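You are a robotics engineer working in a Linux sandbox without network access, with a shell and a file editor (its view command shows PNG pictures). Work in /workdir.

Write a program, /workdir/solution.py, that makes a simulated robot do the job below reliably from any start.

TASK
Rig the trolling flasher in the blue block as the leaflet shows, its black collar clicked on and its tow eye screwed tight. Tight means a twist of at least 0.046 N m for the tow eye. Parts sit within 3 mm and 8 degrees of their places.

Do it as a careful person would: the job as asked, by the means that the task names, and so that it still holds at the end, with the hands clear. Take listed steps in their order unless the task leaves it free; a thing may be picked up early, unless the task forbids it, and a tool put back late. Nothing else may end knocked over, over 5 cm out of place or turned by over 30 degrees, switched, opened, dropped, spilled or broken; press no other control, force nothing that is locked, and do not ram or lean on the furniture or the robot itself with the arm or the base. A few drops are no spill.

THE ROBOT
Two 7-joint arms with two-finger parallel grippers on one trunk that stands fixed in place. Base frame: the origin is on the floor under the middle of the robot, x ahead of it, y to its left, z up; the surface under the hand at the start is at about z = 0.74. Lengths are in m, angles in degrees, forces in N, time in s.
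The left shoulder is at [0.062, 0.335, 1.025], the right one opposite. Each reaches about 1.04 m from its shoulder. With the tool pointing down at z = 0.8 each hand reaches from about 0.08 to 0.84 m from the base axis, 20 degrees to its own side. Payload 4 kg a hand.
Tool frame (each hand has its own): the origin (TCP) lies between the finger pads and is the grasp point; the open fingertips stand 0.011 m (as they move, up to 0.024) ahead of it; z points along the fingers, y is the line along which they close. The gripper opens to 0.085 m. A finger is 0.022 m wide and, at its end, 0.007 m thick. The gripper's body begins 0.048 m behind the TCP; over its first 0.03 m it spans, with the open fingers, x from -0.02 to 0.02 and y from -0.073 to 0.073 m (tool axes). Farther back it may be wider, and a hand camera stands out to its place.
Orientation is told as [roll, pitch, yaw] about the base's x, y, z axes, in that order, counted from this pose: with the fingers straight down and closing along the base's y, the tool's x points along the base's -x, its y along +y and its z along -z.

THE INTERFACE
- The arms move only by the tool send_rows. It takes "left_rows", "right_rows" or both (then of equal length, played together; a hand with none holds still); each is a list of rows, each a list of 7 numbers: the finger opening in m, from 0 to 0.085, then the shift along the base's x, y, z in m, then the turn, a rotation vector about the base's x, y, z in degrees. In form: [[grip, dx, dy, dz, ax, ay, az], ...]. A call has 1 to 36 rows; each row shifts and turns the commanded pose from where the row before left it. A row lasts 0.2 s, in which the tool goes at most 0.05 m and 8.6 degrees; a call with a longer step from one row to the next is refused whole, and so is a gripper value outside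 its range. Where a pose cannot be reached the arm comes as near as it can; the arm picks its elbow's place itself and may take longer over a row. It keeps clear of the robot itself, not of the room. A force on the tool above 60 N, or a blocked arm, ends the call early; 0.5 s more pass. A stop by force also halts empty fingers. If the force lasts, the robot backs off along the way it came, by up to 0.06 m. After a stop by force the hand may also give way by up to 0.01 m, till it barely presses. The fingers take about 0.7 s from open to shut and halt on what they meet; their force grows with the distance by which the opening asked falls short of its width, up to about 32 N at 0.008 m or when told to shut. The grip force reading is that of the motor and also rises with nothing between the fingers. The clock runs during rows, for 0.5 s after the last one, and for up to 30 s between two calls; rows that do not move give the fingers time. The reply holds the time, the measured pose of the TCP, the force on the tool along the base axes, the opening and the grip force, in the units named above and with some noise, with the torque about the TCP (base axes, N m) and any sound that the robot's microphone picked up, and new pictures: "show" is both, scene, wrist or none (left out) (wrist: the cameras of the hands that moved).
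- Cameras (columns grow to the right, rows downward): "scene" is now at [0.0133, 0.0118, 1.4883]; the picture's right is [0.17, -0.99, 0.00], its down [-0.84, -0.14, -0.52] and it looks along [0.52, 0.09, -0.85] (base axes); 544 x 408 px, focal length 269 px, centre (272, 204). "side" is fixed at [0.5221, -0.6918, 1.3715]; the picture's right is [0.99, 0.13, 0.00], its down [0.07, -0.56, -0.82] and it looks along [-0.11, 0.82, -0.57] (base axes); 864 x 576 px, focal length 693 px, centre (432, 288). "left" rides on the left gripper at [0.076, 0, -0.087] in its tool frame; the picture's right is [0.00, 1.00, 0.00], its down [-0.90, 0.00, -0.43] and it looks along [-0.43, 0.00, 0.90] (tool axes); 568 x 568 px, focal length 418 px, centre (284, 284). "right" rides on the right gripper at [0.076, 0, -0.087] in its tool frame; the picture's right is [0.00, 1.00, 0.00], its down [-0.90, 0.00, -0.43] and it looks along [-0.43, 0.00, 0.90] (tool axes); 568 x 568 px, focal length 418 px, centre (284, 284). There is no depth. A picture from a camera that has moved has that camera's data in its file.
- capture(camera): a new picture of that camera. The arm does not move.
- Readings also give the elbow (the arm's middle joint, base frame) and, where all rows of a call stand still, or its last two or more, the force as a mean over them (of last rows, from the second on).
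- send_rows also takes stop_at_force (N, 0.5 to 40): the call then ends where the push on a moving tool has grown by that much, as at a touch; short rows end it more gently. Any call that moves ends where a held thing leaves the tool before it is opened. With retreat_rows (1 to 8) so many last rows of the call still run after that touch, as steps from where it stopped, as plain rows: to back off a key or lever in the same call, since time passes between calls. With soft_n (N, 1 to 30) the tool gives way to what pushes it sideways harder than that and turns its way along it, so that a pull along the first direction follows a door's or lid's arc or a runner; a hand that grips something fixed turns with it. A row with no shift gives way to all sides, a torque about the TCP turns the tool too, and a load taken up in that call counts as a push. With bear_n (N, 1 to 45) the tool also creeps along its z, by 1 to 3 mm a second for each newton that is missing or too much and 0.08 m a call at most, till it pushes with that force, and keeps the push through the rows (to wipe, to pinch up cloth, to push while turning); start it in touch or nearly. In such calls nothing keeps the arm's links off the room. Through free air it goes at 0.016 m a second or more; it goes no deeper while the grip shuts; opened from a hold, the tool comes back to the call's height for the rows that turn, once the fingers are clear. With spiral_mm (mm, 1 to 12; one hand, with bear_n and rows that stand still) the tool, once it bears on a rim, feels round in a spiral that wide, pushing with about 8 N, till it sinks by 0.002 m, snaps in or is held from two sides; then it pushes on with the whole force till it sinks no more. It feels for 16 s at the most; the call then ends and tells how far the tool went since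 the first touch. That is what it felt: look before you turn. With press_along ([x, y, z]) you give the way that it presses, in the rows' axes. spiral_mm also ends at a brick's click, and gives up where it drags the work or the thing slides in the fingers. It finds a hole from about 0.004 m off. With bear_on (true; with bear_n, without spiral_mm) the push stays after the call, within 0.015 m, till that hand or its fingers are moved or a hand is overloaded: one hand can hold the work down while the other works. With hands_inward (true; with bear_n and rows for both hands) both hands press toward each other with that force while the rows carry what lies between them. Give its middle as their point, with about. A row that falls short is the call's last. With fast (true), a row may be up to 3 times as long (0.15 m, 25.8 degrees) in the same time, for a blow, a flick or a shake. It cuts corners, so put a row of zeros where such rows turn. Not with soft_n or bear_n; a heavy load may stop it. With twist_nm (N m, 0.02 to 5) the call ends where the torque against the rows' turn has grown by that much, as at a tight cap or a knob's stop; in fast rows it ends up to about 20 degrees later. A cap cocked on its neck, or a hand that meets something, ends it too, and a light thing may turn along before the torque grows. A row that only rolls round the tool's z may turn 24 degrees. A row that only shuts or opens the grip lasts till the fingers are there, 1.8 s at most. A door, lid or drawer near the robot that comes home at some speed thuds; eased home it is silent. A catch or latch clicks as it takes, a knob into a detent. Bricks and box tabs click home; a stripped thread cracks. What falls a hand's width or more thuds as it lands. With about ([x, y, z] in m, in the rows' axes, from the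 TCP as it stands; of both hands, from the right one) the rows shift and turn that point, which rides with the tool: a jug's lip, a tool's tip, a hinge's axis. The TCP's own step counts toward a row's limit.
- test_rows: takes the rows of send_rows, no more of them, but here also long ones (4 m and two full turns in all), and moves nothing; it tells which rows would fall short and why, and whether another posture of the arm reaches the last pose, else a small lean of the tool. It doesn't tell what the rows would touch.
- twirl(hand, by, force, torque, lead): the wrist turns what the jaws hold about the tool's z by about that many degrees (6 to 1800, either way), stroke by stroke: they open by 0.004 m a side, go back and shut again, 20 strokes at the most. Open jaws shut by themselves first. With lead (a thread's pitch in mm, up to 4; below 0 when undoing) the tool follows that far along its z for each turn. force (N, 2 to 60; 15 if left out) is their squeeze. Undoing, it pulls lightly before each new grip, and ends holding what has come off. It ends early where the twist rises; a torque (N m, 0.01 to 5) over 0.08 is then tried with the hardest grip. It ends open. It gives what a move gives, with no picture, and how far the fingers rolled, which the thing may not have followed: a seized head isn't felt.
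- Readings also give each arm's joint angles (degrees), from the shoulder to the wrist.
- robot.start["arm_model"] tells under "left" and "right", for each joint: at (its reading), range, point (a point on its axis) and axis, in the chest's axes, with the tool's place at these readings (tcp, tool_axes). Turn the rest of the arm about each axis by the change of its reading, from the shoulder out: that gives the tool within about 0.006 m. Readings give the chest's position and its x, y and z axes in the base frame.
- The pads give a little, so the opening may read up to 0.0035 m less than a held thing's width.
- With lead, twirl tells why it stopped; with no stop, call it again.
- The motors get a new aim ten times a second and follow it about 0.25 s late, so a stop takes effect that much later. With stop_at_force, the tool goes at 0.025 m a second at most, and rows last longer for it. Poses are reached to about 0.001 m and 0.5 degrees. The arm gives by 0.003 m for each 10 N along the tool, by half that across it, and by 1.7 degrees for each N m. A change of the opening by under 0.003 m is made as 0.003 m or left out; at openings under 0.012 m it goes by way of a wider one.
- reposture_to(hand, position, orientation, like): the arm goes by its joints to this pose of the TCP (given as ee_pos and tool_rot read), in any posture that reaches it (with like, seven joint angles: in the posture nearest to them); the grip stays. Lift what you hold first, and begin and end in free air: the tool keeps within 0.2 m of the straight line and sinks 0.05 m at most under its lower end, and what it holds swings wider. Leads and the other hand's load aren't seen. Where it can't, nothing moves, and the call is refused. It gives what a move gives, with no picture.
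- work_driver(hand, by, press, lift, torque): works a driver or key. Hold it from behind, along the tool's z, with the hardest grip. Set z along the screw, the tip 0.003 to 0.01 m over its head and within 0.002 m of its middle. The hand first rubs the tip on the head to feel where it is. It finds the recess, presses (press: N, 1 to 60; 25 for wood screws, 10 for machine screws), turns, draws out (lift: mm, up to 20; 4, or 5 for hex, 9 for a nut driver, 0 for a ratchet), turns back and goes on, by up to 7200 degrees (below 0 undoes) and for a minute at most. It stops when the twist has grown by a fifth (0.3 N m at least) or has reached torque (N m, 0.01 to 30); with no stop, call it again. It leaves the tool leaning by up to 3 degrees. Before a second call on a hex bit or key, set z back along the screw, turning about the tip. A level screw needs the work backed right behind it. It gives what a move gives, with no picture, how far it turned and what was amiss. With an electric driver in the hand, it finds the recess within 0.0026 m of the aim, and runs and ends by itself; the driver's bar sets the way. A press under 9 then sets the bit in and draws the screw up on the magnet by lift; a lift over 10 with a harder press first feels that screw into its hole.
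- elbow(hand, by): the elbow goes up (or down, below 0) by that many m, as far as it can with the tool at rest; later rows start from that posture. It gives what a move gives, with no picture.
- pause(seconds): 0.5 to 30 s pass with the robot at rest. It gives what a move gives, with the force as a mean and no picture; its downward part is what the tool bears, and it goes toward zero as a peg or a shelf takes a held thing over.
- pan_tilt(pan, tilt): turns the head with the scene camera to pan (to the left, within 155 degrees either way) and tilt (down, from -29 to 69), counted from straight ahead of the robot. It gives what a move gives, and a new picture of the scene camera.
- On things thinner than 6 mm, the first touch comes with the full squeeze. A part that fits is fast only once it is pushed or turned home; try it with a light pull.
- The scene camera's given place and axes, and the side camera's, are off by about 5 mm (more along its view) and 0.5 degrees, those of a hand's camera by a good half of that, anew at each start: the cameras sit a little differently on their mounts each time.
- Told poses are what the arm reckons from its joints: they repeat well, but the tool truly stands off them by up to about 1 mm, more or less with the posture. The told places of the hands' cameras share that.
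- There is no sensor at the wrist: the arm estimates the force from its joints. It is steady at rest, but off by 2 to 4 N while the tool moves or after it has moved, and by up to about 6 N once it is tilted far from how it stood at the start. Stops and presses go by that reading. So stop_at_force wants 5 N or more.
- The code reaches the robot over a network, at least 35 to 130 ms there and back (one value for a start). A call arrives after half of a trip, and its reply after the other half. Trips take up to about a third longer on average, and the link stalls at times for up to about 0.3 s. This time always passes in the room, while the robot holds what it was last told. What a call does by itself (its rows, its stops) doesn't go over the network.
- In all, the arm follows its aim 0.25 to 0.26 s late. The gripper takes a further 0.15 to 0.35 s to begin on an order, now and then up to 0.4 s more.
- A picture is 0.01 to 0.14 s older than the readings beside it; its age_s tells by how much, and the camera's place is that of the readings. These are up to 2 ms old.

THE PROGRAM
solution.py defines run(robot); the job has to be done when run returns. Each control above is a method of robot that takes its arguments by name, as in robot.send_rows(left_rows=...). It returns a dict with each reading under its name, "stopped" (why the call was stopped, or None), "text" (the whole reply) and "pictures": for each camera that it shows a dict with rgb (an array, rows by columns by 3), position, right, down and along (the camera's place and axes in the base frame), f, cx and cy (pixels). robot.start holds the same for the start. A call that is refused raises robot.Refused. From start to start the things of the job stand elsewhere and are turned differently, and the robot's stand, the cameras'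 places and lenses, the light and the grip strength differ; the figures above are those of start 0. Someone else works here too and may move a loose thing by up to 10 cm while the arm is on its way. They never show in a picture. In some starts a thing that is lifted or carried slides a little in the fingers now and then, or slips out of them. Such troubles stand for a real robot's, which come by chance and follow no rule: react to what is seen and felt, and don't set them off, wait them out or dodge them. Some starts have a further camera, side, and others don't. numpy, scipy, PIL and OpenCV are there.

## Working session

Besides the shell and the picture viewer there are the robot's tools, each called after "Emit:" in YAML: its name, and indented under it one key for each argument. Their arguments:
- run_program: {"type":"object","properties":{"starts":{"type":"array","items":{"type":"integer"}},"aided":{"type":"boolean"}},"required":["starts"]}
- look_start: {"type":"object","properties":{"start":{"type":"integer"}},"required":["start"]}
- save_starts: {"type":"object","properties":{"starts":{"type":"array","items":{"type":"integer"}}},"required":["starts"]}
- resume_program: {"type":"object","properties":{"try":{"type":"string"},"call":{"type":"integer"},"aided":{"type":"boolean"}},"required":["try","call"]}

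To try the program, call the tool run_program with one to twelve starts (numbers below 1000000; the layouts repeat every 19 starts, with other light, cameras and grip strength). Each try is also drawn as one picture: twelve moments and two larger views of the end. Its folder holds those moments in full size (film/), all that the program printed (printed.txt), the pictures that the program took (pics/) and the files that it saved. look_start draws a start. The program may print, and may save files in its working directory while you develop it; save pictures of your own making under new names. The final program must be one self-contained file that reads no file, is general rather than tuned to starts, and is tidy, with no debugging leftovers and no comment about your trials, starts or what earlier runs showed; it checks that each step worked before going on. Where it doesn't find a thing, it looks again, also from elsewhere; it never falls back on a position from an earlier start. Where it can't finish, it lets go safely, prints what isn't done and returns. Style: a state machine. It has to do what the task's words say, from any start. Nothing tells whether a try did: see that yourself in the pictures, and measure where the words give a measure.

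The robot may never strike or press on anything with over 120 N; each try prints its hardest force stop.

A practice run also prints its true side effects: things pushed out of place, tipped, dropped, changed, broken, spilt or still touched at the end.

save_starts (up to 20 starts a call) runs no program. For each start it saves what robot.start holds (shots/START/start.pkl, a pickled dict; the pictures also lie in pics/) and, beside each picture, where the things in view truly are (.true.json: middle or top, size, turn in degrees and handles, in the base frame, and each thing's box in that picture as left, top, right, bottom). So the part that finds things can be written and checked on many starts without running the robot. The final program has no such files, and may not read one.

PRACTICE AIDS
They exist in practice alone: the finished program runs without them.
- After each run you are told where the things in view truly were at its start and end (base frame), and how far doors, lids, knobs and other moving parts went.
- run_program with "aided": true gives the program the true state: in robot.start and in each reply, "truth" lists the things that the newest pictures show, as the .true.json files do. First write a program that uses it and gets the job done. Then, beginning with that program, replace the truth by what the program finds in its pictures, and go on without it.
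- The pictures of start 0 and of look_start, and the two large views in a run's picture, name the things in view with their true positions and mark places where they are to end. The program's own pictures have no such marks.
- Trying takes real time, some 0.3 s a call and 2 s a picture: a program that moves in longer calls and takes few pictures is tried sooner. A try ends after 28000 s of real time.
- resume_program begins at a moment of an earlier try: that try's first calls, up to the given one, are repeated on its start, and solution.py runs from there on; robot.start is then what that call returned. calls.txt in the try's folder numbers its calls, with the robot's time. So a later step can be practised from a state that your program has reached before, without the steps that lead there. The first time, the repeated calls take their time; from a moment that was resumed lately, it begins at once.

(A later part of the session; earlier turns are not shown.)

```bash
cd /workdir && cat src/a_geom.py src/b_arm.py
```

```text
"""Rigs the trolling flasher in the blue block, in the order of its leaflet."""
import collections
import contextlib
import copy
import itertools

import cv2
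import numpy as np
from scipy.spatial import cKDTree
from scipy.spatial.transform import Rotation

MM = 0.001
UP = np.array([0.0, 0.0, 1.0])
FINGERS_DOWN = np.diag([-1.0, 1.0, -1.0])
TABLE_Z, BOARD_Z = 0.74, 0.758
QUARTER = np.array([[0.0, 1.0], [-1.0, 0.0]])


class Trouble(Exception):
    """A step did not work out."""


# ---------------------------------------------------------------- geometry

def unit(v):
    v = np.asarray(v, float)
    return v / np.maximum(np.linalg.norm(v, axis=-1, keepdims=True), 1e-12)


def norm(v):
    return np.linalg.norm(v, axis=-1)


def turn(rotvec):
    """Rotation matrix of a rotation vector in radians."""
    x, y, z = rotvec
    angle = np.sqrt(x * x + y * y + z * z) + 1e-15
    k = np.array([[0, -z, y], [z, 0, -x], [-y, x, 0]]) / angle
    return np.eye(3) + np.sin(angle) * k + (1 - np.cos(angle)) * k @ k


def rotvec(R):
    return Rotation.from_matrix(R).as_rotvec()


def spin(degrees):
    return turn(UP * np.radians(degrees))


def heading(degrees):
    return spin(degrees)[:, 0]


def pitch(degrees):
    return turn([0, np.radians(degrees), 0])


def tipped(az, degrees):
    """The turn that leans the vertical toward az."""
    return turn(heading(az + 90) * np.radians(degrees))


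def azimuth(v):
    return np.degrees(np.arctan2(v[1], v[0]))


def wrap(degrees, period=360.0):
    return (degrees + period / 2) % period - period / 2


def lean(axis):
    """Angle between an axis and the vertical, in degrees."""
    return np.degrees(np.arccos(np.clip(axis[2], -1, 1)))


def angle_between(A, B):
    """How far two sets of axes are turned from each other, in degrees."""
    return np.degrees(np.arccos(np.clip((np.sum(A * B) - 1) / 2, -1, 1)))


def swing(a, b):
    """Shortest rotation that takes direction a to direction b."""
    a, b = unit(a), unit(b)
    normal = np.cross(a, b)
    if norm(normal) < 1e-9:
        normal = np.cross(a, [0.6, 0.8, 0.0] if abs(a[2]) > 0.5 else UP) * 1e-9
    return turn(unit(normal) * np.arctan2(norm(normal), a @ b))


def hand(az, tilt):
    """Tool axes with the camera side toward az; tilt swings the fingers that way, camera on top."""
    return spin(az) @ pitch(-tilt) @ np.diag([1.0, -1.0, -1.0])


def hand_angles(R):
    az = azimuth(R[:, 1]) + 90
    return wrap(az), np.degrees(np.arctan2(R[:, 2] @ heading(az), -R[2, 2]))


def at_height(p, z):
    return np.array([p[0], p[1], z])


class Pose:
    """Place and axes of a frame."""

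    def __init__(self, p=(0, 0, 0), R=None):
        self.p = np.array(p, float)
        self.R = np.eye(3) if R is None else np.array(R, float)

    def __call__(self, points):
        return np.asarray(points) @ self.R.T + self.p

    def __matmul__(self, other):
        return Pose(self(other.p), self.R @ other.R)

    def local(self, points):
        return (np.asarray(points) - self.p) @ self.R

    def inverse(self):
        return Pose(-self.p @ self.R, self.R.T)

    def shifted(self, by):
        return Pose(self.p + by, self.R)

    def nudged(self, x):
        return Pose(self.p + x[:3], turn(x[3:]) @ self.R)

    @property
    def axis(self):
        return self.R[:, 2]

    @property
    def yaw(self):
        return azimuth(self.R[:, 0])


# ---------------------------------------------------------------- pictures

def sample(img, uv):
    shape = uv.shape[:-1]
    flat = uv.reshape(shape[0], -1, 2).astype(np.float32)
    got = cv2.remap(img, flat[..., 0], flat[..., 1], cv2.INTER_LINEAR, borderMode=cv2.BORDER_REPLICATE)
    return got.reshape(*shape, -1)


def segment(a, b, count):
    """Points along a straight edge, and its direction at each."""
    a, b = np.array(a, float), np.array(b, float)
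    return a + (np.arange(count)[:, None] + 0.5) / count * (b - a), np.tile(unit(b - a), (count, 1))


def stack(pieces):
    return tuple(np.concatenate(column) for column in zip(*pieces))


def refine(residuals, x, sigma, rounds=2, prior=None):
    """Gauss-Newton steps on residuals(x), with a prior of spread sigma."""
    x, sigma = np.array(x, float), np.asarray(sigma, float)
    prior = np.zeros(len(x)) if prior is None else prior
    for _ in range(rounds):
        r = residuals(x)
        J = np.array([(residuals(x + step) - r) * 100 for step in np.diag(sigma) / 100]).T
        x -= sigma * np.linalg.solve(J.T @ J + np.eye(len(x)), J.T @ r + (x - prior) / sigma)
    return x


class View:
    """A picture with the pose of its camera (axes: right, down, along)."""

    def __init__(self, picture, camera, tool=None, opening=0.085):
        self.rgb = np.asarray(picture["rgb"])[..., :3]
        self.camera, self.tool, self.opening, self.bench = camera, tool, opening, None
        self.f = picture["f"]
        self.centre = np.array([picture["cx"], picture["cy"]]) - 0.5
        self.size = np.array(self.rgb.shape[1::-1])
        self.img = cv2.GaussianBlur((self.rgb.astype(np.float32) / 255) ** 0.6, (0, 0), 0.7)
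        self.covered = finger_mask(self) if tool else np.zeros(self.rgb.shape[:2], np.uint8)

    def in_hand(self, held=Pose()):
        """The same picture, with its camera given in the frame of the tool or of what it holds."""
        view = copy.copy(self)
        view.camera, view.tool = (self.tool @ held).inverse() @ self.camera, held.inverse()
        return view

    def project(self, points):
        q = self.camera.local(points)
        return q[..., :2] / np.maximum(q[..., 2:], 1e-3) * self.f + self.centre

    def contains(self, uv, margin=3):
        return np.all((uv >= margin) & (uv < self.size - margin), axis=-1)

    def rays(self, uv):
        xy = (np.asarray(uv, float) - self.centre) / self.f
        return np.concatenate([xy, np.ones_like(xy[..., :1])], -1) @ self.camera.R.T

    def hit(self, uv, z):
        """Where pixels lie in the level plane at height z."""
        d = self.rays(uv)
        return self.camera.p + d * (z - self.camera.p[2]) / d[..., 2:]

    def outline(self, points, tangents):
        """Pixels of edge points, and the edges' normals there."""
        uv = self.project(points)
        return uv, unit(self.project(points + 1e-4 * tangents) - uv) @ QUARTER

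    def contrast(self, uv, normals, reach, sign=None):
        """Edge strength along the normals, in steps of half a pixel."""
        steps = np.arange(-reach - 1, reach + 1.01, 0.5)
        line = uv[:, None] + steps[None, :, None] * normals[:, None]
        side = 1.5 * (normals @ QUARTER)[:, None]
        profile = (sample(self.img, line - side) + sample(self.img, line) + sample(self.img, line + side)) / 3
        slope = profile[:, 2:] - profile[:, :-2]
        strength = norm(slope)
        if sign is not None:
            signed = np.maximum(0, slope.sum(2) * sign[:, None] / np.sqrt(3))
            strength = np.where(sign[:, None] == 0, strength, signed)
        return steps[1:-1], strength

    def nearest_edges(self, uv, normals, reach, sign=None):
        """Offset and strength of the best edge near each pixel."""
        steps, g = self.contrast(uv, normals, reach, sign)
        peak = (g[:, 1:-1] >= g[:, :-2]) & (g[:, 1:-1] > g[:, 2:])
        merit = peak * np.sqrt(g[:, 1:-1]) * np.exp(-0.5 * (steps[1:-1] / reach) ** 2)
        k, i = merit.argmax(1) + 1, np.arange(len(uv))
        a, b, c = g[i, k - 1], g[i, k], g[i, k + 1]
        offset = steps[k] + 0.5 * np.clip(0.5 * (a - c) / np.minimum(a - 2 * b + c, -1e-6), -0.5, 0.5)
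        return offset, b * (merit.max(1) > 0)


# ---------------------------------------------------------------- the hand

CAMERA_MOUNT = Pose([0.0762, 0, -0.0867], np.array([[0, 1, 0], [-0.9023, 0, -0.4311], [-0.4311, 0, 0.9023]]).T)
PAD_HALF, PAD_LENGTH, OPEN = 11 * MM, 37.5 * MM, 0.085


def fingertip(opening):
    """How far the fingertips stand ahead of the TCP."""
    return np.sqrt(57.15 ** 2 - (opening / MM / 2 - 5.3) ** 2) * MM - 32.9 * MM


def pad_edges():
    """Edges of the open pads in the tool frame, with the way to their brighter side."""
    face, tip = 42.6, 10.4
    lines = [((11, face + 1.35, -25), (11, face + 1.35, 5), 14, (0, 1, 0)),
             ((11, face + 6.45, -25), (11, face + 6.45, -8), 8, (0, -1, 0)),
             ((11, face + 2, -27.1), (11, face + 5.5, -27.1), 6, (0, 0, 1)),
             ((-11, face, -25), (-11, face, 5), 14, (0, -1, 0)),
             ((-6, face, tip), (5, face, tip), 8, (0, -1, 0)),
             ((10, face + 1.5, 8.1), (10, face + 5, 8.1), 5, (0, 0, 0))]
    pieces = []
    for mirror in ([1, 1, 1], [1, -1, 1]):
        for a, b, count, bright in lines:
            points, tangents = segment(a, b, count)
            pieces.append((points * mirror * MM, tangents * mirror, np.tile(bright, (count, 1)) * mirror))
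    return stack(pieces)


def find_mount(picture):
    """The camera's pose on the hand, from where it sees the open pads; and the share of edges that fit."""
    points, tangents, bright = pad_edges()
    sigma = np.repeat([2.5 * MM, 0.004], 3)
    view = View(picture, CAMERA_MOUNT)

    def pixels(x):
        view.camera = CAMERA_MOUNT.nudged(x)
        return view.project(points)

    target, normals = view.outline(points, tangents)
    sign = np.sign(np.round(((view.project(points + 1e-4 * bright) - target) * normals).sum(1), 6))
    gray = cv2.GaussianBlur(view.img.mean(2), (0, 0), 1.5)
    slope = np.dstack([cv2.Sobel(gray, -1, 1, 0), cv2.Sobel(gray, -1, 0, 1)]) / 8
    shifts = np.mgrid[-42:43:1.5, -42:43:1.5].reshape(2, -1).T
    for side in np.split(np.arange(len(points)), 2):
        g = (sample(slope, target[side, None] + shifts) * normals[side, None]).sum(2) * sign[side, None]
        target[side] += shifts[np.clip(g, -0.02, 0.02).mean(0).argmax()]
    x = refine(lambda x: (pixels(x) - target).ravel() / 10, np.zeros(6), sigma)
    for reach in (6, 4, 3, 2, 2):
        uv = pixels(x)
        offset, strength = view.nearest_edges(uv, normals, reach, sign)
        target = uv + normals * offset[:, None]
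        for _ in range(3):
            miss = ((pixels(x) - target) * normals).sum(1)
            weight = np.clip(strength / 0.02, 0, 1) / np.sqrt(1 + (4 * miss / reach) ** 2) / 0.4
            x = refine(lambda x: ((pixels(x) - target) * normals).sum(1) * weight, x, sigma, 1)
    return CAMERA_MOUNT.nudged(x), np.mean((abs(miss) < 0.7) & (strength > 0.01))


class Chain:
    """Kinematics of one arm, to tell in advance what it can reach and where its elbow will go."""

    def __init__(self, start, name):
        model = start["arm_model"][name]
        chest = Pose(start["chest position"], np.array(start["chest axes"]).T)
        self.zero, self.limits = np.array(model["at"]), np.array(model["range"])
        self.points, self.axes = chest(model["point"]), unit(np.array(model["axis"]) @ chest.R.T)
        self.tool = chest @ Pose(model["tcp"], Rotation.from_matrix(np.array(model["tool_axes"]).T).as_matrix())
        self.shoulder = self.points[1]

    def forward(self, q):
        """The tool's pose, and a point and the axis of each joint."""
        R, t = np.eye(3), np.zeros(3)
        points, axes = np.zeros((7, 3)), np.zeros((7, 3))
        for i, angle in enumerate(np.radians(q - self.zero)):
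            points[i], axes[i] = R @ self.points[i] + t, R @ self.axes[i]
            R = R @ turn(self.axes[i] * angle)
            t = points[i] - R @ self.points[i]
        return Pose(t, R) @ self.tool, points, axes

    def wrist(self, pose):
        """The wrist's place for a tool pose, from the shoulder."""
        return pose.p - 0.31 * pose.axis - self.shoulder

    def solve(self, q, pose, rounds, free=1.0):
        """The joint angles nearest to q that give a pose, or None."""
        for _ in range(rounds):
            tool, points, axes = self.forward(q)
            error = np.r_[pose.p - tool.p, 0.3 * rotvec(pose.R @ tool.R.T)]
            if norm(error) < 4e-4:
                return q
            J = np.vstack([np.cross(axes, tool.p - points).T, 0.3 * axes.T]) * free
            dq = np.degrees(J.T @ np.linalg.solve(J @ J.T + 2e-5 * np.eye(6), error))
            q = q + dq * min(1, 30 / abs(dq).max())
        return None

    def within(self, q):
        """Whether the joints are off their stops, with the wrist bent the usual way and the upper arm not leaning back."""
        return np.all((q > self.limits[:, 0] + 4) & (q < self.limits[:, 1] - 3)) and q[5] > 8 and q[1] > -20

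    def postures(self, pose):
        """Joint angles for a pose, those with the elbow highest first."""
        wrist = self.wrist(pose)
        for swivel in (0, 20, -20, 45, -45) if 0.265 < norm(wrist) < 0.728 else ():
            seed = np.array([azimuth(wrist) * self.axes[0, 2] + 0.7 * swivel, 35, swivel, 100, 0, 50, 0])
            q = self.solve(seed, pose, 25, np.arange(7) != 2)
            if q is not None and wrap(q[5]) < 0:
                q = self.solve(q * [1, 1, 1, 1, 1, -1, 1] + [0, 0, 0, 0, 180, 0, 180], pose, 6)
            if q is not None and self.within(wrap(q)):
                yield wrap(q)

    def follow(self, q, poses):
        """The joint angles along a path of small steps; None if it meets a stop or whips the arm round."""
        track = []
        for pose in poses:
            last, q = q, self.solve(q, pose, 6)
            if q is None or not self.within(q) or (track and abs(q - last).max() > 13):
                return None
            track.append(q)
        return track

    def hops(self, a, b):
        """Stops on the straight way by the joints from a to b, between which the tool neither swings wide nor sags."""
        places = np.array([self.forward(q)[0].p for q in np.linspace(a, b, 9)])
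        swings = norm(places - np.linspace(places[0], places[-1], 9)).max()
        if swings < 0.12 and places[[0, -1], 2].min() - places[:, 2].min() < 0.03 and abs(b - a).max() < 165:
            return [b]
        return self.hops(a, (a + b) / 2) + self.hops((a + b) / 2, b)

    def lifted(self, q, height):
        """A posture like q with the tool at a height at least, drawn toward the shoulder if that is out of reach."""
        pose = self.forward(q)[0]
        pose = pose.shifted(UP * max(0.0, height - pose.p[2]))
        while norm(self.wrist(pose)) > 0.71:
            pose = pose.shifted(-0.01 * unit(self.wrist(pose) * [1, 1, 0]))
        return self.solve(q, pose, 25)


class Arm:
    """One arm with its gripper and camera. Rows are steps of the commanded pose, which is kept as aim."""

    def __init__(self, robot, name):
        self.robot, self.name = robot, name
        self.chain = Chain(robot.start, name)
        self.mount = CAMERA_MOUNT
        self.load, self.held, self.lost, self.width = None, None, None, 0.0
        self.read(robot.start)
        self.aim, self.grip = self.pose, min(OPEN, self.opening)
        self.heard = ""

    def read(self, reply):
        self.reply = reply
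        angles = Rotation.from_euler("xyz", reply[self.name + "_tool_rot"], degrees=True)
        self.pose = Pose(reply[self.name + "_ee_pos"], angles.as_matrix() @ FINGERS_DOWN)
        self.opening = reply[self.name + "_opening"]
        self.force = np.array(reply[self.name + "_force"])
        self.joints = np.array(reply[self.name + "_joint angles"])

    def rows(self, poses, step=0.045, turn_step=8.0):
        rows, last = [], self.aim
        for pose in poses:
            change = np.r_[pose.p - last.p, np.degrees(rotvec(pose.R @ last.R.T))]
            count = int(np.ceil(max(norm(change[:3]) / step, norm(change[3:]) / turn_step, 1e-9)))
            rows += [[self.grip, *map(float, change / count)]] * count
            last = pose
        return rows

    def move(self, *poses, step=0.045, turn_step=8.0, rest=0, show=None, **options):
        """Moves through poses and tells whether it got to the last."""
        rows = self.rows(poses, step, turn_step) + [[self.grip, 0, 0, 0, 0, 0, 0]] * rest
        for first in range(0, len(rows), 36):
            batch = rows[first:first + 36]
            if show and first + 36 >= len(rows):
                options["show"] = show
            self.read(self.robot.send_rows(**{self.name + "_rows": batch}, **options))
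            self.heard += self.reply["text"]
            for row in batch:
                self.aim = self.aim.nudged(np.r_[row[1:4], np.radians(row[4:])])
            astray = norm(self.pose.p - self.aim.p) > 6 * MM or norm(rotvec(self.pose.R @ self.aim.R.T)) > 0.04
            if self.reply["stopped"] or astray or "bear_n" in options:
                self.aim = self.pose
                self.check_load()
                return False
            self.check_load()
        return True

    def press(self, force, way, *poses, rest=4, turn_step=0.7):
        """Pushes along a way, also while it moves slowly through poses."""
        self.move(*poses, step=0.004, turn_step=turn_step, rest=rest, bear_n=force, press_along=list(map(float, way)))

    def take_stock(self):
        """Reads anew where the arm is, after a call that was broken off."""
        self.read(self.robot.pause(seconds=0.5))
        self.aim = self.pose

    def check_load(self):
        if self.load and self.opening < max(self.width / 2, self.width - 5 * MM):
            name, self.load, self.lost = self.load.kind.name, None, self.pose @ self.held
            raise Trouble("the %s slipped from the fingers" % name)

    def settle(self, pose, point=(0, 0, 0), rise=9 * MM):
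        """Comes down to a pose again and again, aiming off till a point of the tool stands where it should."""
        offset = np.zeros(3)
        for _ in range(4):
            aim = pose.shifted(offset)
            self.move(aim.shifted([2 * MM, 2 * MM, rise]), *[aim.shifted(UP * rise * k / 6) for k in (3, 2, 1, 0)], rest=1)
            miss = pose(point) - self.pose(point)
            if norm(miss[:2]) < 0.35 * MM:
                break
            offset += 0.8 * np.clip(miss, -2 * MM, 2 * MM)

    def slide(self, by, step=0.045, **options):
        return self.move(self.aim.shifted(by), step=step, **options)

    def set_grip(self, opening, rest=2):
        self.grip = float(np.clip(opening, 0, OPEN))
        self.move(rest=rest)

    def reposture(self, pose, joints):
        angles = Rotation.from_matrix(pose.R @ FINGERS_DOWN).as_euler("xyz", degrees=True)
        try:
            self.read(self.robot.reposture_to(hand=self.name, position=pose.p.tolist(), orientation=angles.tolist(),
                                              like=joints.tolist()))
        except self.robot.Refused:
            return False
        self.aim = pose if norm(pose.p - self.pose.p) < 4 * MM else self.pose
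        self.check_load()
        return True

    def look(self, *poses, **options):
        """A picture of the hand's camera, taken at rest after the given move."""
        self.move(*poses, rest=2, show="wrist", **options)
        pictures = self.reply["pictures"]
        picture = pictures.get(self.name) or self.robot.capture(camera=self.name)["pictures"][self.name]
        return View(picture, self.pose @ self.mount, self.pose, self.opening)
```

```bash
cd /workdir && cat src/c_shapes.py
```

```text
# ---------------------------------------------------------------- shapes (sizes in mm)

def circle(count):
    angles = (np.arange(count) + 0.5) * 2 * np.pi / count
    return np.c_[np.cos(angles), np.sin(angles), np.zeros(count)]


def ring_edge(radius, z):
    out = circle(int(np.clip(radius / MM * 3, 16, 48)))
    return out * radius + UP * z, np.cross(UP, out), out


class Round:
    """A turned, convex piece: (radius, height) from its foot up, round a bore with chamfered mouths."""

    def __init__(self, outline, bore=0.0, mouths=(0.7, 0.7), place=None, crease=60):
        self.r, self.z = np.array(outline, float).T * MM
        self.crease = np.cos(np.radians(crease))
        self.bore, self.mouths, self.place = bore * MM, np.array(mouths) * MM, place or Pose()
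        r, z = np.r_[0, self.r, 0], np.r_[self.z[0], self.z, self.z[-1]]
        self.normals = unit(np.c_[np.diff(z), -np.diff(r)])
        self.anchors = np.c_[r[:-1], z[:-1]]
        self.corners = np.concatenate([circle(20) * r + UP * z for r, z in zip(self.r, self.z)])

    def edges(self, eye):
        pieces = []
        for k, (r, z) in enumerate(zip(self.r, self.z)):
            points, tangents, out = ring_edge(r, z)
            below, above = (n[0] * (out @ eye - r) + n[1] * (eye[2] - z) > 0 for n in self.normals[k:k + 2])
            keep = below | above if self.normals[k] @ self.normals[k + 1] < self.crease else below != above
            pieces.append((points[keep], tangents[keep]))
        for k, (nr, nz) in enumerate(self.normals[1:-1]):
            cosine = (self.r[k] - nz * (eye[2] - self.z[k]) / max(nr, 1e-6)) / max(np.hypot(*eye[:2]), 1e-6)
            for angle in np.arctan2(eye[1], eye[0]) + np.array([1, -1]) * np.arccos(cosine) if abs(cosine) < 1 else ():
                out = np.array([np.cos(angle), np.sin(angle), 0])
                a, b = (out * self.r[j] + UP * self.z[j] for j in (k, k + 1))
                pieces.append(segment(a, b, int(np.clip(norm(b - a) / (1.5 * MM), 1, 40))))
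        if self.bore:
            pieces += [ring_edge(self.bore, z)[:2] for z in (self.z[0] + self.mouths[0], self.z[-1] - self.mouths[1])]
        return stack(pieces)

    def holds(self, points):
        r, z = np.hypot(points[..., 0], points[..., 1]), points[..., 2]
        mouth = np.maximum(0, np.maximum(self.z[0] + self.mouths[0] - z, z - self.z[-1] + self.mouths[1]))
        inner = self.bore + mouth + 0.1 * MM if self.bore else -1
        return (z > self.z[0]) & (z < self.z[-1]) & (r > inner) & (r < np.interp(z, self.z, self.r) - 0.15 * MM)

    def draw(self, mask, pixels):
        patch = fill(np.zeros_like(mask), cv2.convexHull(pixels(self.corners)))
        if self.bore > 3 * MM:
            ends = [fill(np.zeros_like(mask), pixels(circle(20) * self.bore + UP * z)) for z in self.z[[0, -1]]]
            patch &= ~(ends[0] & ends[1])
        mask |= patch

    def cloud(self):
        points = []
        for z in np.linspace(self.z[0], self.z[-1], int((self.z[-1] - self.z[0]) / (5 * MM)) + 2):
            outer = np.interp(z, self.z, self.r)
            for r in np.arange(outer, 0, -8 * MM):
                points.append(circle(int(r / MM * 1.3) + 3) * r + UP * z)
        return np.concatenate(points)


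class Rod(Round):
    """A stretch of the shaft; only its two sides count as edges."""

    def __init__(self, low, high):
        super().__init__([(1.95, low), (1.95, high)])

    def edges(self, eye):
        side, count = unit(np.cross(UP, eye)) * self.r[0], int(np.clip((self.z[1] - self.z[0]) / (2 * MM), 8, 50))
        return stack([segment(way + UP * self.z[0], way + UP * self.z[1], count) for way in (side, -side)])


class Box:
    def __init__(self, low, high, place=None):
        self.low, self.high, self.place = np.array(low) * MM, np.array(high) * MM, place or Pose()
        self.corners = np.array([np.where([i & 1, i & 2, i & 4], self.high, self.low) for i in range(8)])

    def edges(self, eye):
        pairs = [(self.corners[i], self.corners[i | bit]) for bit in (1, 2, 4) for i in range(8) if not i & bit]
        return stack([segment(a, b, int(np.clip(norm(b - a) / (2.5 * MM), 2, 16))) for a, b in pairs])

    def holds(self, points):
        return np.all((points > self.low + 0.1 * MM) & (points < self.high - 0.1 * MM), axis=-1)

    def draw(self, mask, pixels):
        fill(mask, cv2.convexHull(pixels(self.corners)))

    def cloud(self):
        axes = [np.linspace(a, b, int((b - a) / (6 * MM)) + 2) for a, b in zip(self.low, self.high)]
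        grid = np.stack(np.meshgrid(*axes), -1).reshape(-1, 3)
        return grid[~self.holds(grid)]


class Sheet:
    """A thin flat piece, given by its rim and a round hole."""

    def __init__(self, rim, place=None, bore=0.0):
        self.corners, self.place, self.bore = np.c_[rim, np.zeros(len(rim))] * MM, place or Pose(), bore * MM

    def edges(self, eye):
        pairs = zip(self.corners, np.roll(self.corners, -1, 0))
        rim = [segment(a, b, max(1, round(norm(b - a) / (3 * MM)))) for a, b in pairs]
        return stack(rim + [ring_edge(self.bore, 0)[:2]] * (self.bore > 0))

    def holds(self, points):
        return np.zeros(points.shape[:-1], bool)

    def draw(self, mask, pixels):
        fill(mask, pixels(self.corners))

    def cloud(self):
        low, high = self.corners.min(0), self.corners.max(0)
        step = max(5 * MM, norm(high - low) / 30)
        grid = np.mgrid[low[0]:high[0]:step, low[1]:high[1]:step, 0:1].reshape(3, -1).T
        rim = (self.corners[:, :2] / MM).astype(np.float32)
        inside = np.array([cv2.pointPolygonTest(rim, tuple(point[:2] / MM), True) > 1 for point in grid])
        return np.concatenate([self.edges(None)[0][::2], grid[inside & (norm(grid) > self.bore)]])


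def fill(mask, polygon):
    return cv2.fillPoly(mask, [np.round(np.reshape(polygon, (-1, 2)) * 16).astype(np.int32)], 1, shift=4)


class Shape:
    """A thing made of pieces; its z is its axis, counted from its foot."""

    SIGHT_STEPS = np.array([0.5, 1, 1.7, 2.6, 3.8, 5.5, 8, 11, 15, 19, 24, 30, 38, 48]) * MM

    def __init__(self, *pieces, face=None):
        self.pieces, self.face = pieces, face
        self.corners = np.concatenate([piece.place(piece.corners) for piece in pieces])
        self.cloud = np.concatenate([piece.place(piece.cloud()) for piece in pieces])
        self.height = self.corners[:, 2].max()
        self.middle = UP * self.height / 2
        self.radius = norm(self.corners - self.middle).max()

    def showing(self, R):
        """What shows of it: of a mirror-bright part that stands, its top face alone."""
        return self.face if self.face and lean(R[:, 2]) < 20 else self

    def edges(self, eye):
        """Edge points that can be seen from eye, and their directions."""
        found = []
        for piece in self.pieces:
            points, tangents = piece.edges(piece.place.local(eye))
            found.append((piece.place(points), tangents @ piece.place.R.T))
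        points, tangents = stack(found)
        sight = unit(eye - points)
        line = points[:, None] + self.SIGHT_STEPS[:, None] * sight[:, None]
        hidden = np.any([piece.holds(piece.place.local(line)).any(1) for piece in self.pieces], axis=0)
        keep = ~hidden & (abs((sight * tangents).sum(1)) < 0.995)
        return points[keep], tangents[keep]

    def draw(self, view, pose, mask=None, corner=(0, 0)):
        mask = np.zeros(view.size[::-1], np.uint8) if mask is None else mask
        for piece in self.pieces:
            frame = pose @ piece.place
            piece.draw(mask, lambda points: (view.project(frame(points)) - corner).astype(np.float32))
        return mask

    def raised(self, height):
        """Its pieces, moved up along its axis."""
        pieces = [copy.copy(piece) for piece in self.pieces]
        for piece in pieces:
            piece.place = piece.place.shifted(UP * height)
        return pieces

    def resting(self, R, xy, floor):
        """The pose with these axes whose middle is over xy and that touches the floor."""
        return Pose(at_height(xy - R @ self.middle, floor - (self.corners @ R[2]).min()), R)


def star_half_width(out):
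    return 90 - np.sqrt(60.1 ** 2 - out ** 2)


def leaf_half_width(out):
    return np.sqrt(59.4 ** 2 - out ** 2) - 43.9


def star_rim():
    out = np.linspace(-39.3, 39.3, 15)
    return np.concatenate([np.c_[star_half_width(out), out] @ spin(angle)[:2, :2].T for angle in (0, 90, 180, 270)])


def leaf_rim():
    z = np.linspace(0, 80, 17)
    half = leaf_half_width(z - 40)
    return np.r_[np.c_[half, z], np.c_[-half, z][-2:0:-1]]


ON_EDGE = turn([np.pi / 2, 0, 0])
BORE = 2.35
BEAD = Shape(Round([(4.4, 0), (5.9, 1.5), (6.5, 3.8), (6.5, 6.2), (5.9, 8.5), (4.4, 10)], BORE))
KEEL = Shape(Round([(7, 0), (9, 2.2), (9, 13.8), (7, 16)], BORE), face=Shape(Round([(9, 13.8), (7, 16)], BORE, crease=40)))
BUSH = Shape(Round([(12.5, 0), (13, 0.5), (13, 7.2), (12.2, 8)], BORE, (0.7, 0)),
             Round([(7.2, 8), (7.2, 17), (6.3, 18)], BORE, (0, 0.7)))
COLLAR = Shape(Round([(12.4, 0), (13, 0.6), (13, 6.9), (12.4, 7.5)], 7.5, (0.5, 0.5)))
CARRIER = Shape(Round([(7.5, 0), (7.5, 33.3), (6.8, 34)], BORE),
                *[Box((7, -3.35, 0), (35.5, 3.35, 21), Pose(R=spin(angle))) for angle in (0, 90, 180, 270)])
TUBE = Shape(Round([(5, 0), (5.5, 0.5), (5.5, 50.3), (5, 50.8)], BORE))
HOOD = Shape(Round([(31, 0), (31, 8.3), (30.3, 9)], BORE, (0.7, 0)), Round([(7.8, 9), (7.8, 18.3), (7.1, 19)], BORE, (0, 0.7)))
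CONE = Shape(Round([(9.5, 0), (10, 0.5), (10, 6), (5.5, 15)], BORE), face=Shape(Round([(5.5, 13), (5.5, 15)], BORE)))
EYE = Shape(Round([(6, 0), (6.4, 2.5), (6.4, 9.5), (3.5, 11.8)]),
            Round([(5.7, -1), (6.4, -0.4), (6.4, 0.4), (5.7, 1)], 4.4, (0, 0), Pose([0, 0, 17 * MM], ON_EDGE)))
STAR = Shape(Sheet(star_rim(), Pose(UP * 0.8 * MM), bore=22))
LEAF = Shape(Sheet(leaf_rim(), Pose(R=ON_EDGE)))
TAB = Shape(Box((-5.7, -2, 0), (5.7, 2, 22)), Round([(5, 22), (5, 25)]))
SHAFT = Shape(*TAB.pieces, Rod(25, 223))
BLOCK = Shape(Box((-50, -35, 0), (50, 35, 22)))
EASEL = Pose(R=pitch(-68))
LEAFLET = Shape(Sheet([(0, -210), (60, -210), (60, 210), (0, 210)], EASEL))
BOARD = Shape(Box((-150, -380, -18), (150, 380, 0)))

# What belongs to a thing and stays when it is taken, in that thing's frame.
STANDS = {
    LEAFLET: Shape(*[Sheet([(-3, y), (305, y), (305, y + 115), (-3, y + 115)], EASEL) for y in range(-230, 230, 115)]),
    BLOCK: Shape(*[Box((near, -24, 0), (near + 12, 24, 8), Pose(R=spin(90 * k))) for k, near in enumerate((50, 35, 50, 35))]),
    SHAFT: Shape(*[Box((top, -half, z - 6), (14, half, z + 6)) for top, half in ((2, 15), (-7, 5)) for z in (94, 164)]),
    STAR: Shape(Round([(14, -20), (14, 0)]), Round([(7, 0), (7, 8)])),
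    LEAF: Shape(Box((-16, -22.5, -6), (16, 22.5, 0)), Box((-14, -4, 0), (14, 4, 16))),
    TUBE: Shape(Round([(2.2, 0), (2.2, 12)]))}


def hand_boxes(opening):
    """The hand as boxes in the tool frame: pads, fingers, links, body, camera and wrist."""
    face, tip = opening / 2 / MM, fingertip(opening) / MM
    sided = [((-11, face, tip - 37.5), (11, face + 6.5, tip)),
             ((-8, face + 6, tip - 22), (8, face + 13, tip - 2)),
             ((-14, face + 1, tip - 50), (14, face + 20, tip - 22)),
             ((-20, min(face, 8), -62), (20, face / 2 + 46, tip - 47))]
    boxes = sided + [((a[0], -b[1], a[2]), (b[0], -a[1], b[2])) for a, b in sided]
    boxes += [((-20, -73, -105), (20, 73, -52)), ((-38, -42, -150), (38, 42, -100)), ((-56, -20, -123), (-34, 20, -84)),
              ((60, -18, -118), (99, 18, -83)), ((30, -48, -172), (84, 48, -135)), ((-46, -46, -260), (46, 46, -150)),
              ((-75, -75, -385), (75, 75, -260))]
    return np.array(boxes) * MM


def finger_mask(view):
    """The pixels of a hand's picture that its own fingers cover."""
    mask = np.zeros(view.size[::-1], np.uint8)
    for low, high in hand_boxes(view.opening)[:9]:
        fill(mask, cv2.convexHull(view.project(view.tool(Box(low / MM, high / MM).corners)).astype(np.float32)))
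    return cv2.dilate(mask, np.ones((5, 5), np.uint8))


# ---------------------------------------------------------------- fitting shapes to pictures

def seen_edges(shape, pose, view):
    points, tangents = shape.edges(pose.local(view.camera.p))
    uv, normals = view.outline(pose(points), tangents @ pose.R.T)
    keep = view.contains(uv, 6)
    if view.bench:
        keep &= (pose(points)[:, 2] > BOARD_Z - 3 * MM) | (view.bench.inset(view.hit(uv, BOARD_Z)) < -0.5 * MM)
    pixel = np.round(uv[keep]).astype(int)
    keep[keep] = view.covered[pixel[:, 1], pixel[:, 0]] == 0
    return points[keep], uv[keep], normals[keep]


def fit(shape, pose, views, shift, tilt, reaches=(6, 4, 3, 2, 2), prior=None, pivot=None):
    """Fits a shape's edges to pictures; shift (m) and tilt (degrees) say how far it may be off the prior.

    Gives the pose and the share of its edges that were found.
    """
    prior = prior or pose
    pivot = shape.middle if pivot is None else pivot
    sigma = np.r_[np.broadcast_to(shift, 3), np.radians(np.broadcast_to(tilt, 3))]
    base = Pose(prior(pivot), prior.R)
    x = np.r_[pose(pivot) - base.p, rotvec(pose.R @ prior.R.T)]
    share = 0.0

    def placed(x):
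        return base.nudged(x) @ Pose(-pivot)

    for reach in reaches:
        marks = []
        for view in views:
            points, uv, normals = seen_edges(shape, placed(x), view)
            if len(points) > 3:
                offset, strength = view.nearest_edges(uv, normals, reach)
                marks.append((view, points, uv + normals * offset[:, None], normals, strength))
        if not marks:
            return pose, 0.0

        def misses(x):
            now = placed(x)
            return np.concatenate([((view.project(now(points)) - target) * normals).sum(1)
                                   for view, points, target, normals, _ in marks])

        strength = np.concatenate([mark[4] for mark in marks])
        for _ in range(2):
            weight = np.clip(strength / 0.04, 0, 1) / np.sqrt(1 + (3 * misses(x) / reach) ** 2) / 1.2
            x = refine(lambda x: misses(x) * weight, x, sigma, 1)
        share = np.mean(np.clip(strength / 0.025, 0, 1) * np.exp(-0.5 * (misses(x) / 0.9) ** 2))
    return placed(x), share


def best_move(shape, pose, views, moves, pivot=None):
    """Tries a grid spanned by two small moves (shift and turn), and gives the pose with the most contrast at its edges."""
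    pivot = shape.middle if pivot is None else pivot

    def moved(u):
        return Pose(pose(pivot), pose.R).nudged(np.asarray(u) @ moves) @ Pose(-pivot)

    seen = []
    for view in views:
        points, uv, normals = seen_edges(shape, pose, view)
        if len(points) > 5:
            flow = np.stack([view.project(moved(u)(points)) - view.project(moved(-u)(points)) for u in np.eye(2)], 1) / 2
            seen.append((view, uv, normals, flow))
    if not seen:
        return pose
    count = int(np.clip(max(norm(flow).max() for *_, flow in seen), 3, 45))
    grid = np.mgrid[-count:count + 1, -count:count + 1].reshape(2, -1).T / count
    grid = grid[norm(grid) <= 1]
    merit = 0
    for view, uv, normals, flow in seen:
        spots = uv[:, None] + grid @ flow
        g = norm(sample(view.img, spots + normals[:, None]) - sample(view.img, spots - normals[:, None]))
        merit = merit + np.sqrt(np.minimum(g, 0.15)).mean(0)
    return moved(grid[(merit * (1 - 0.08 * norm(grid) ** 2)).argmax()])


def shifts(*ways):
    return np.c_[ways, np.zeros((len(ways), 3))]


LEVEL = np.eye(3)[:2]
```

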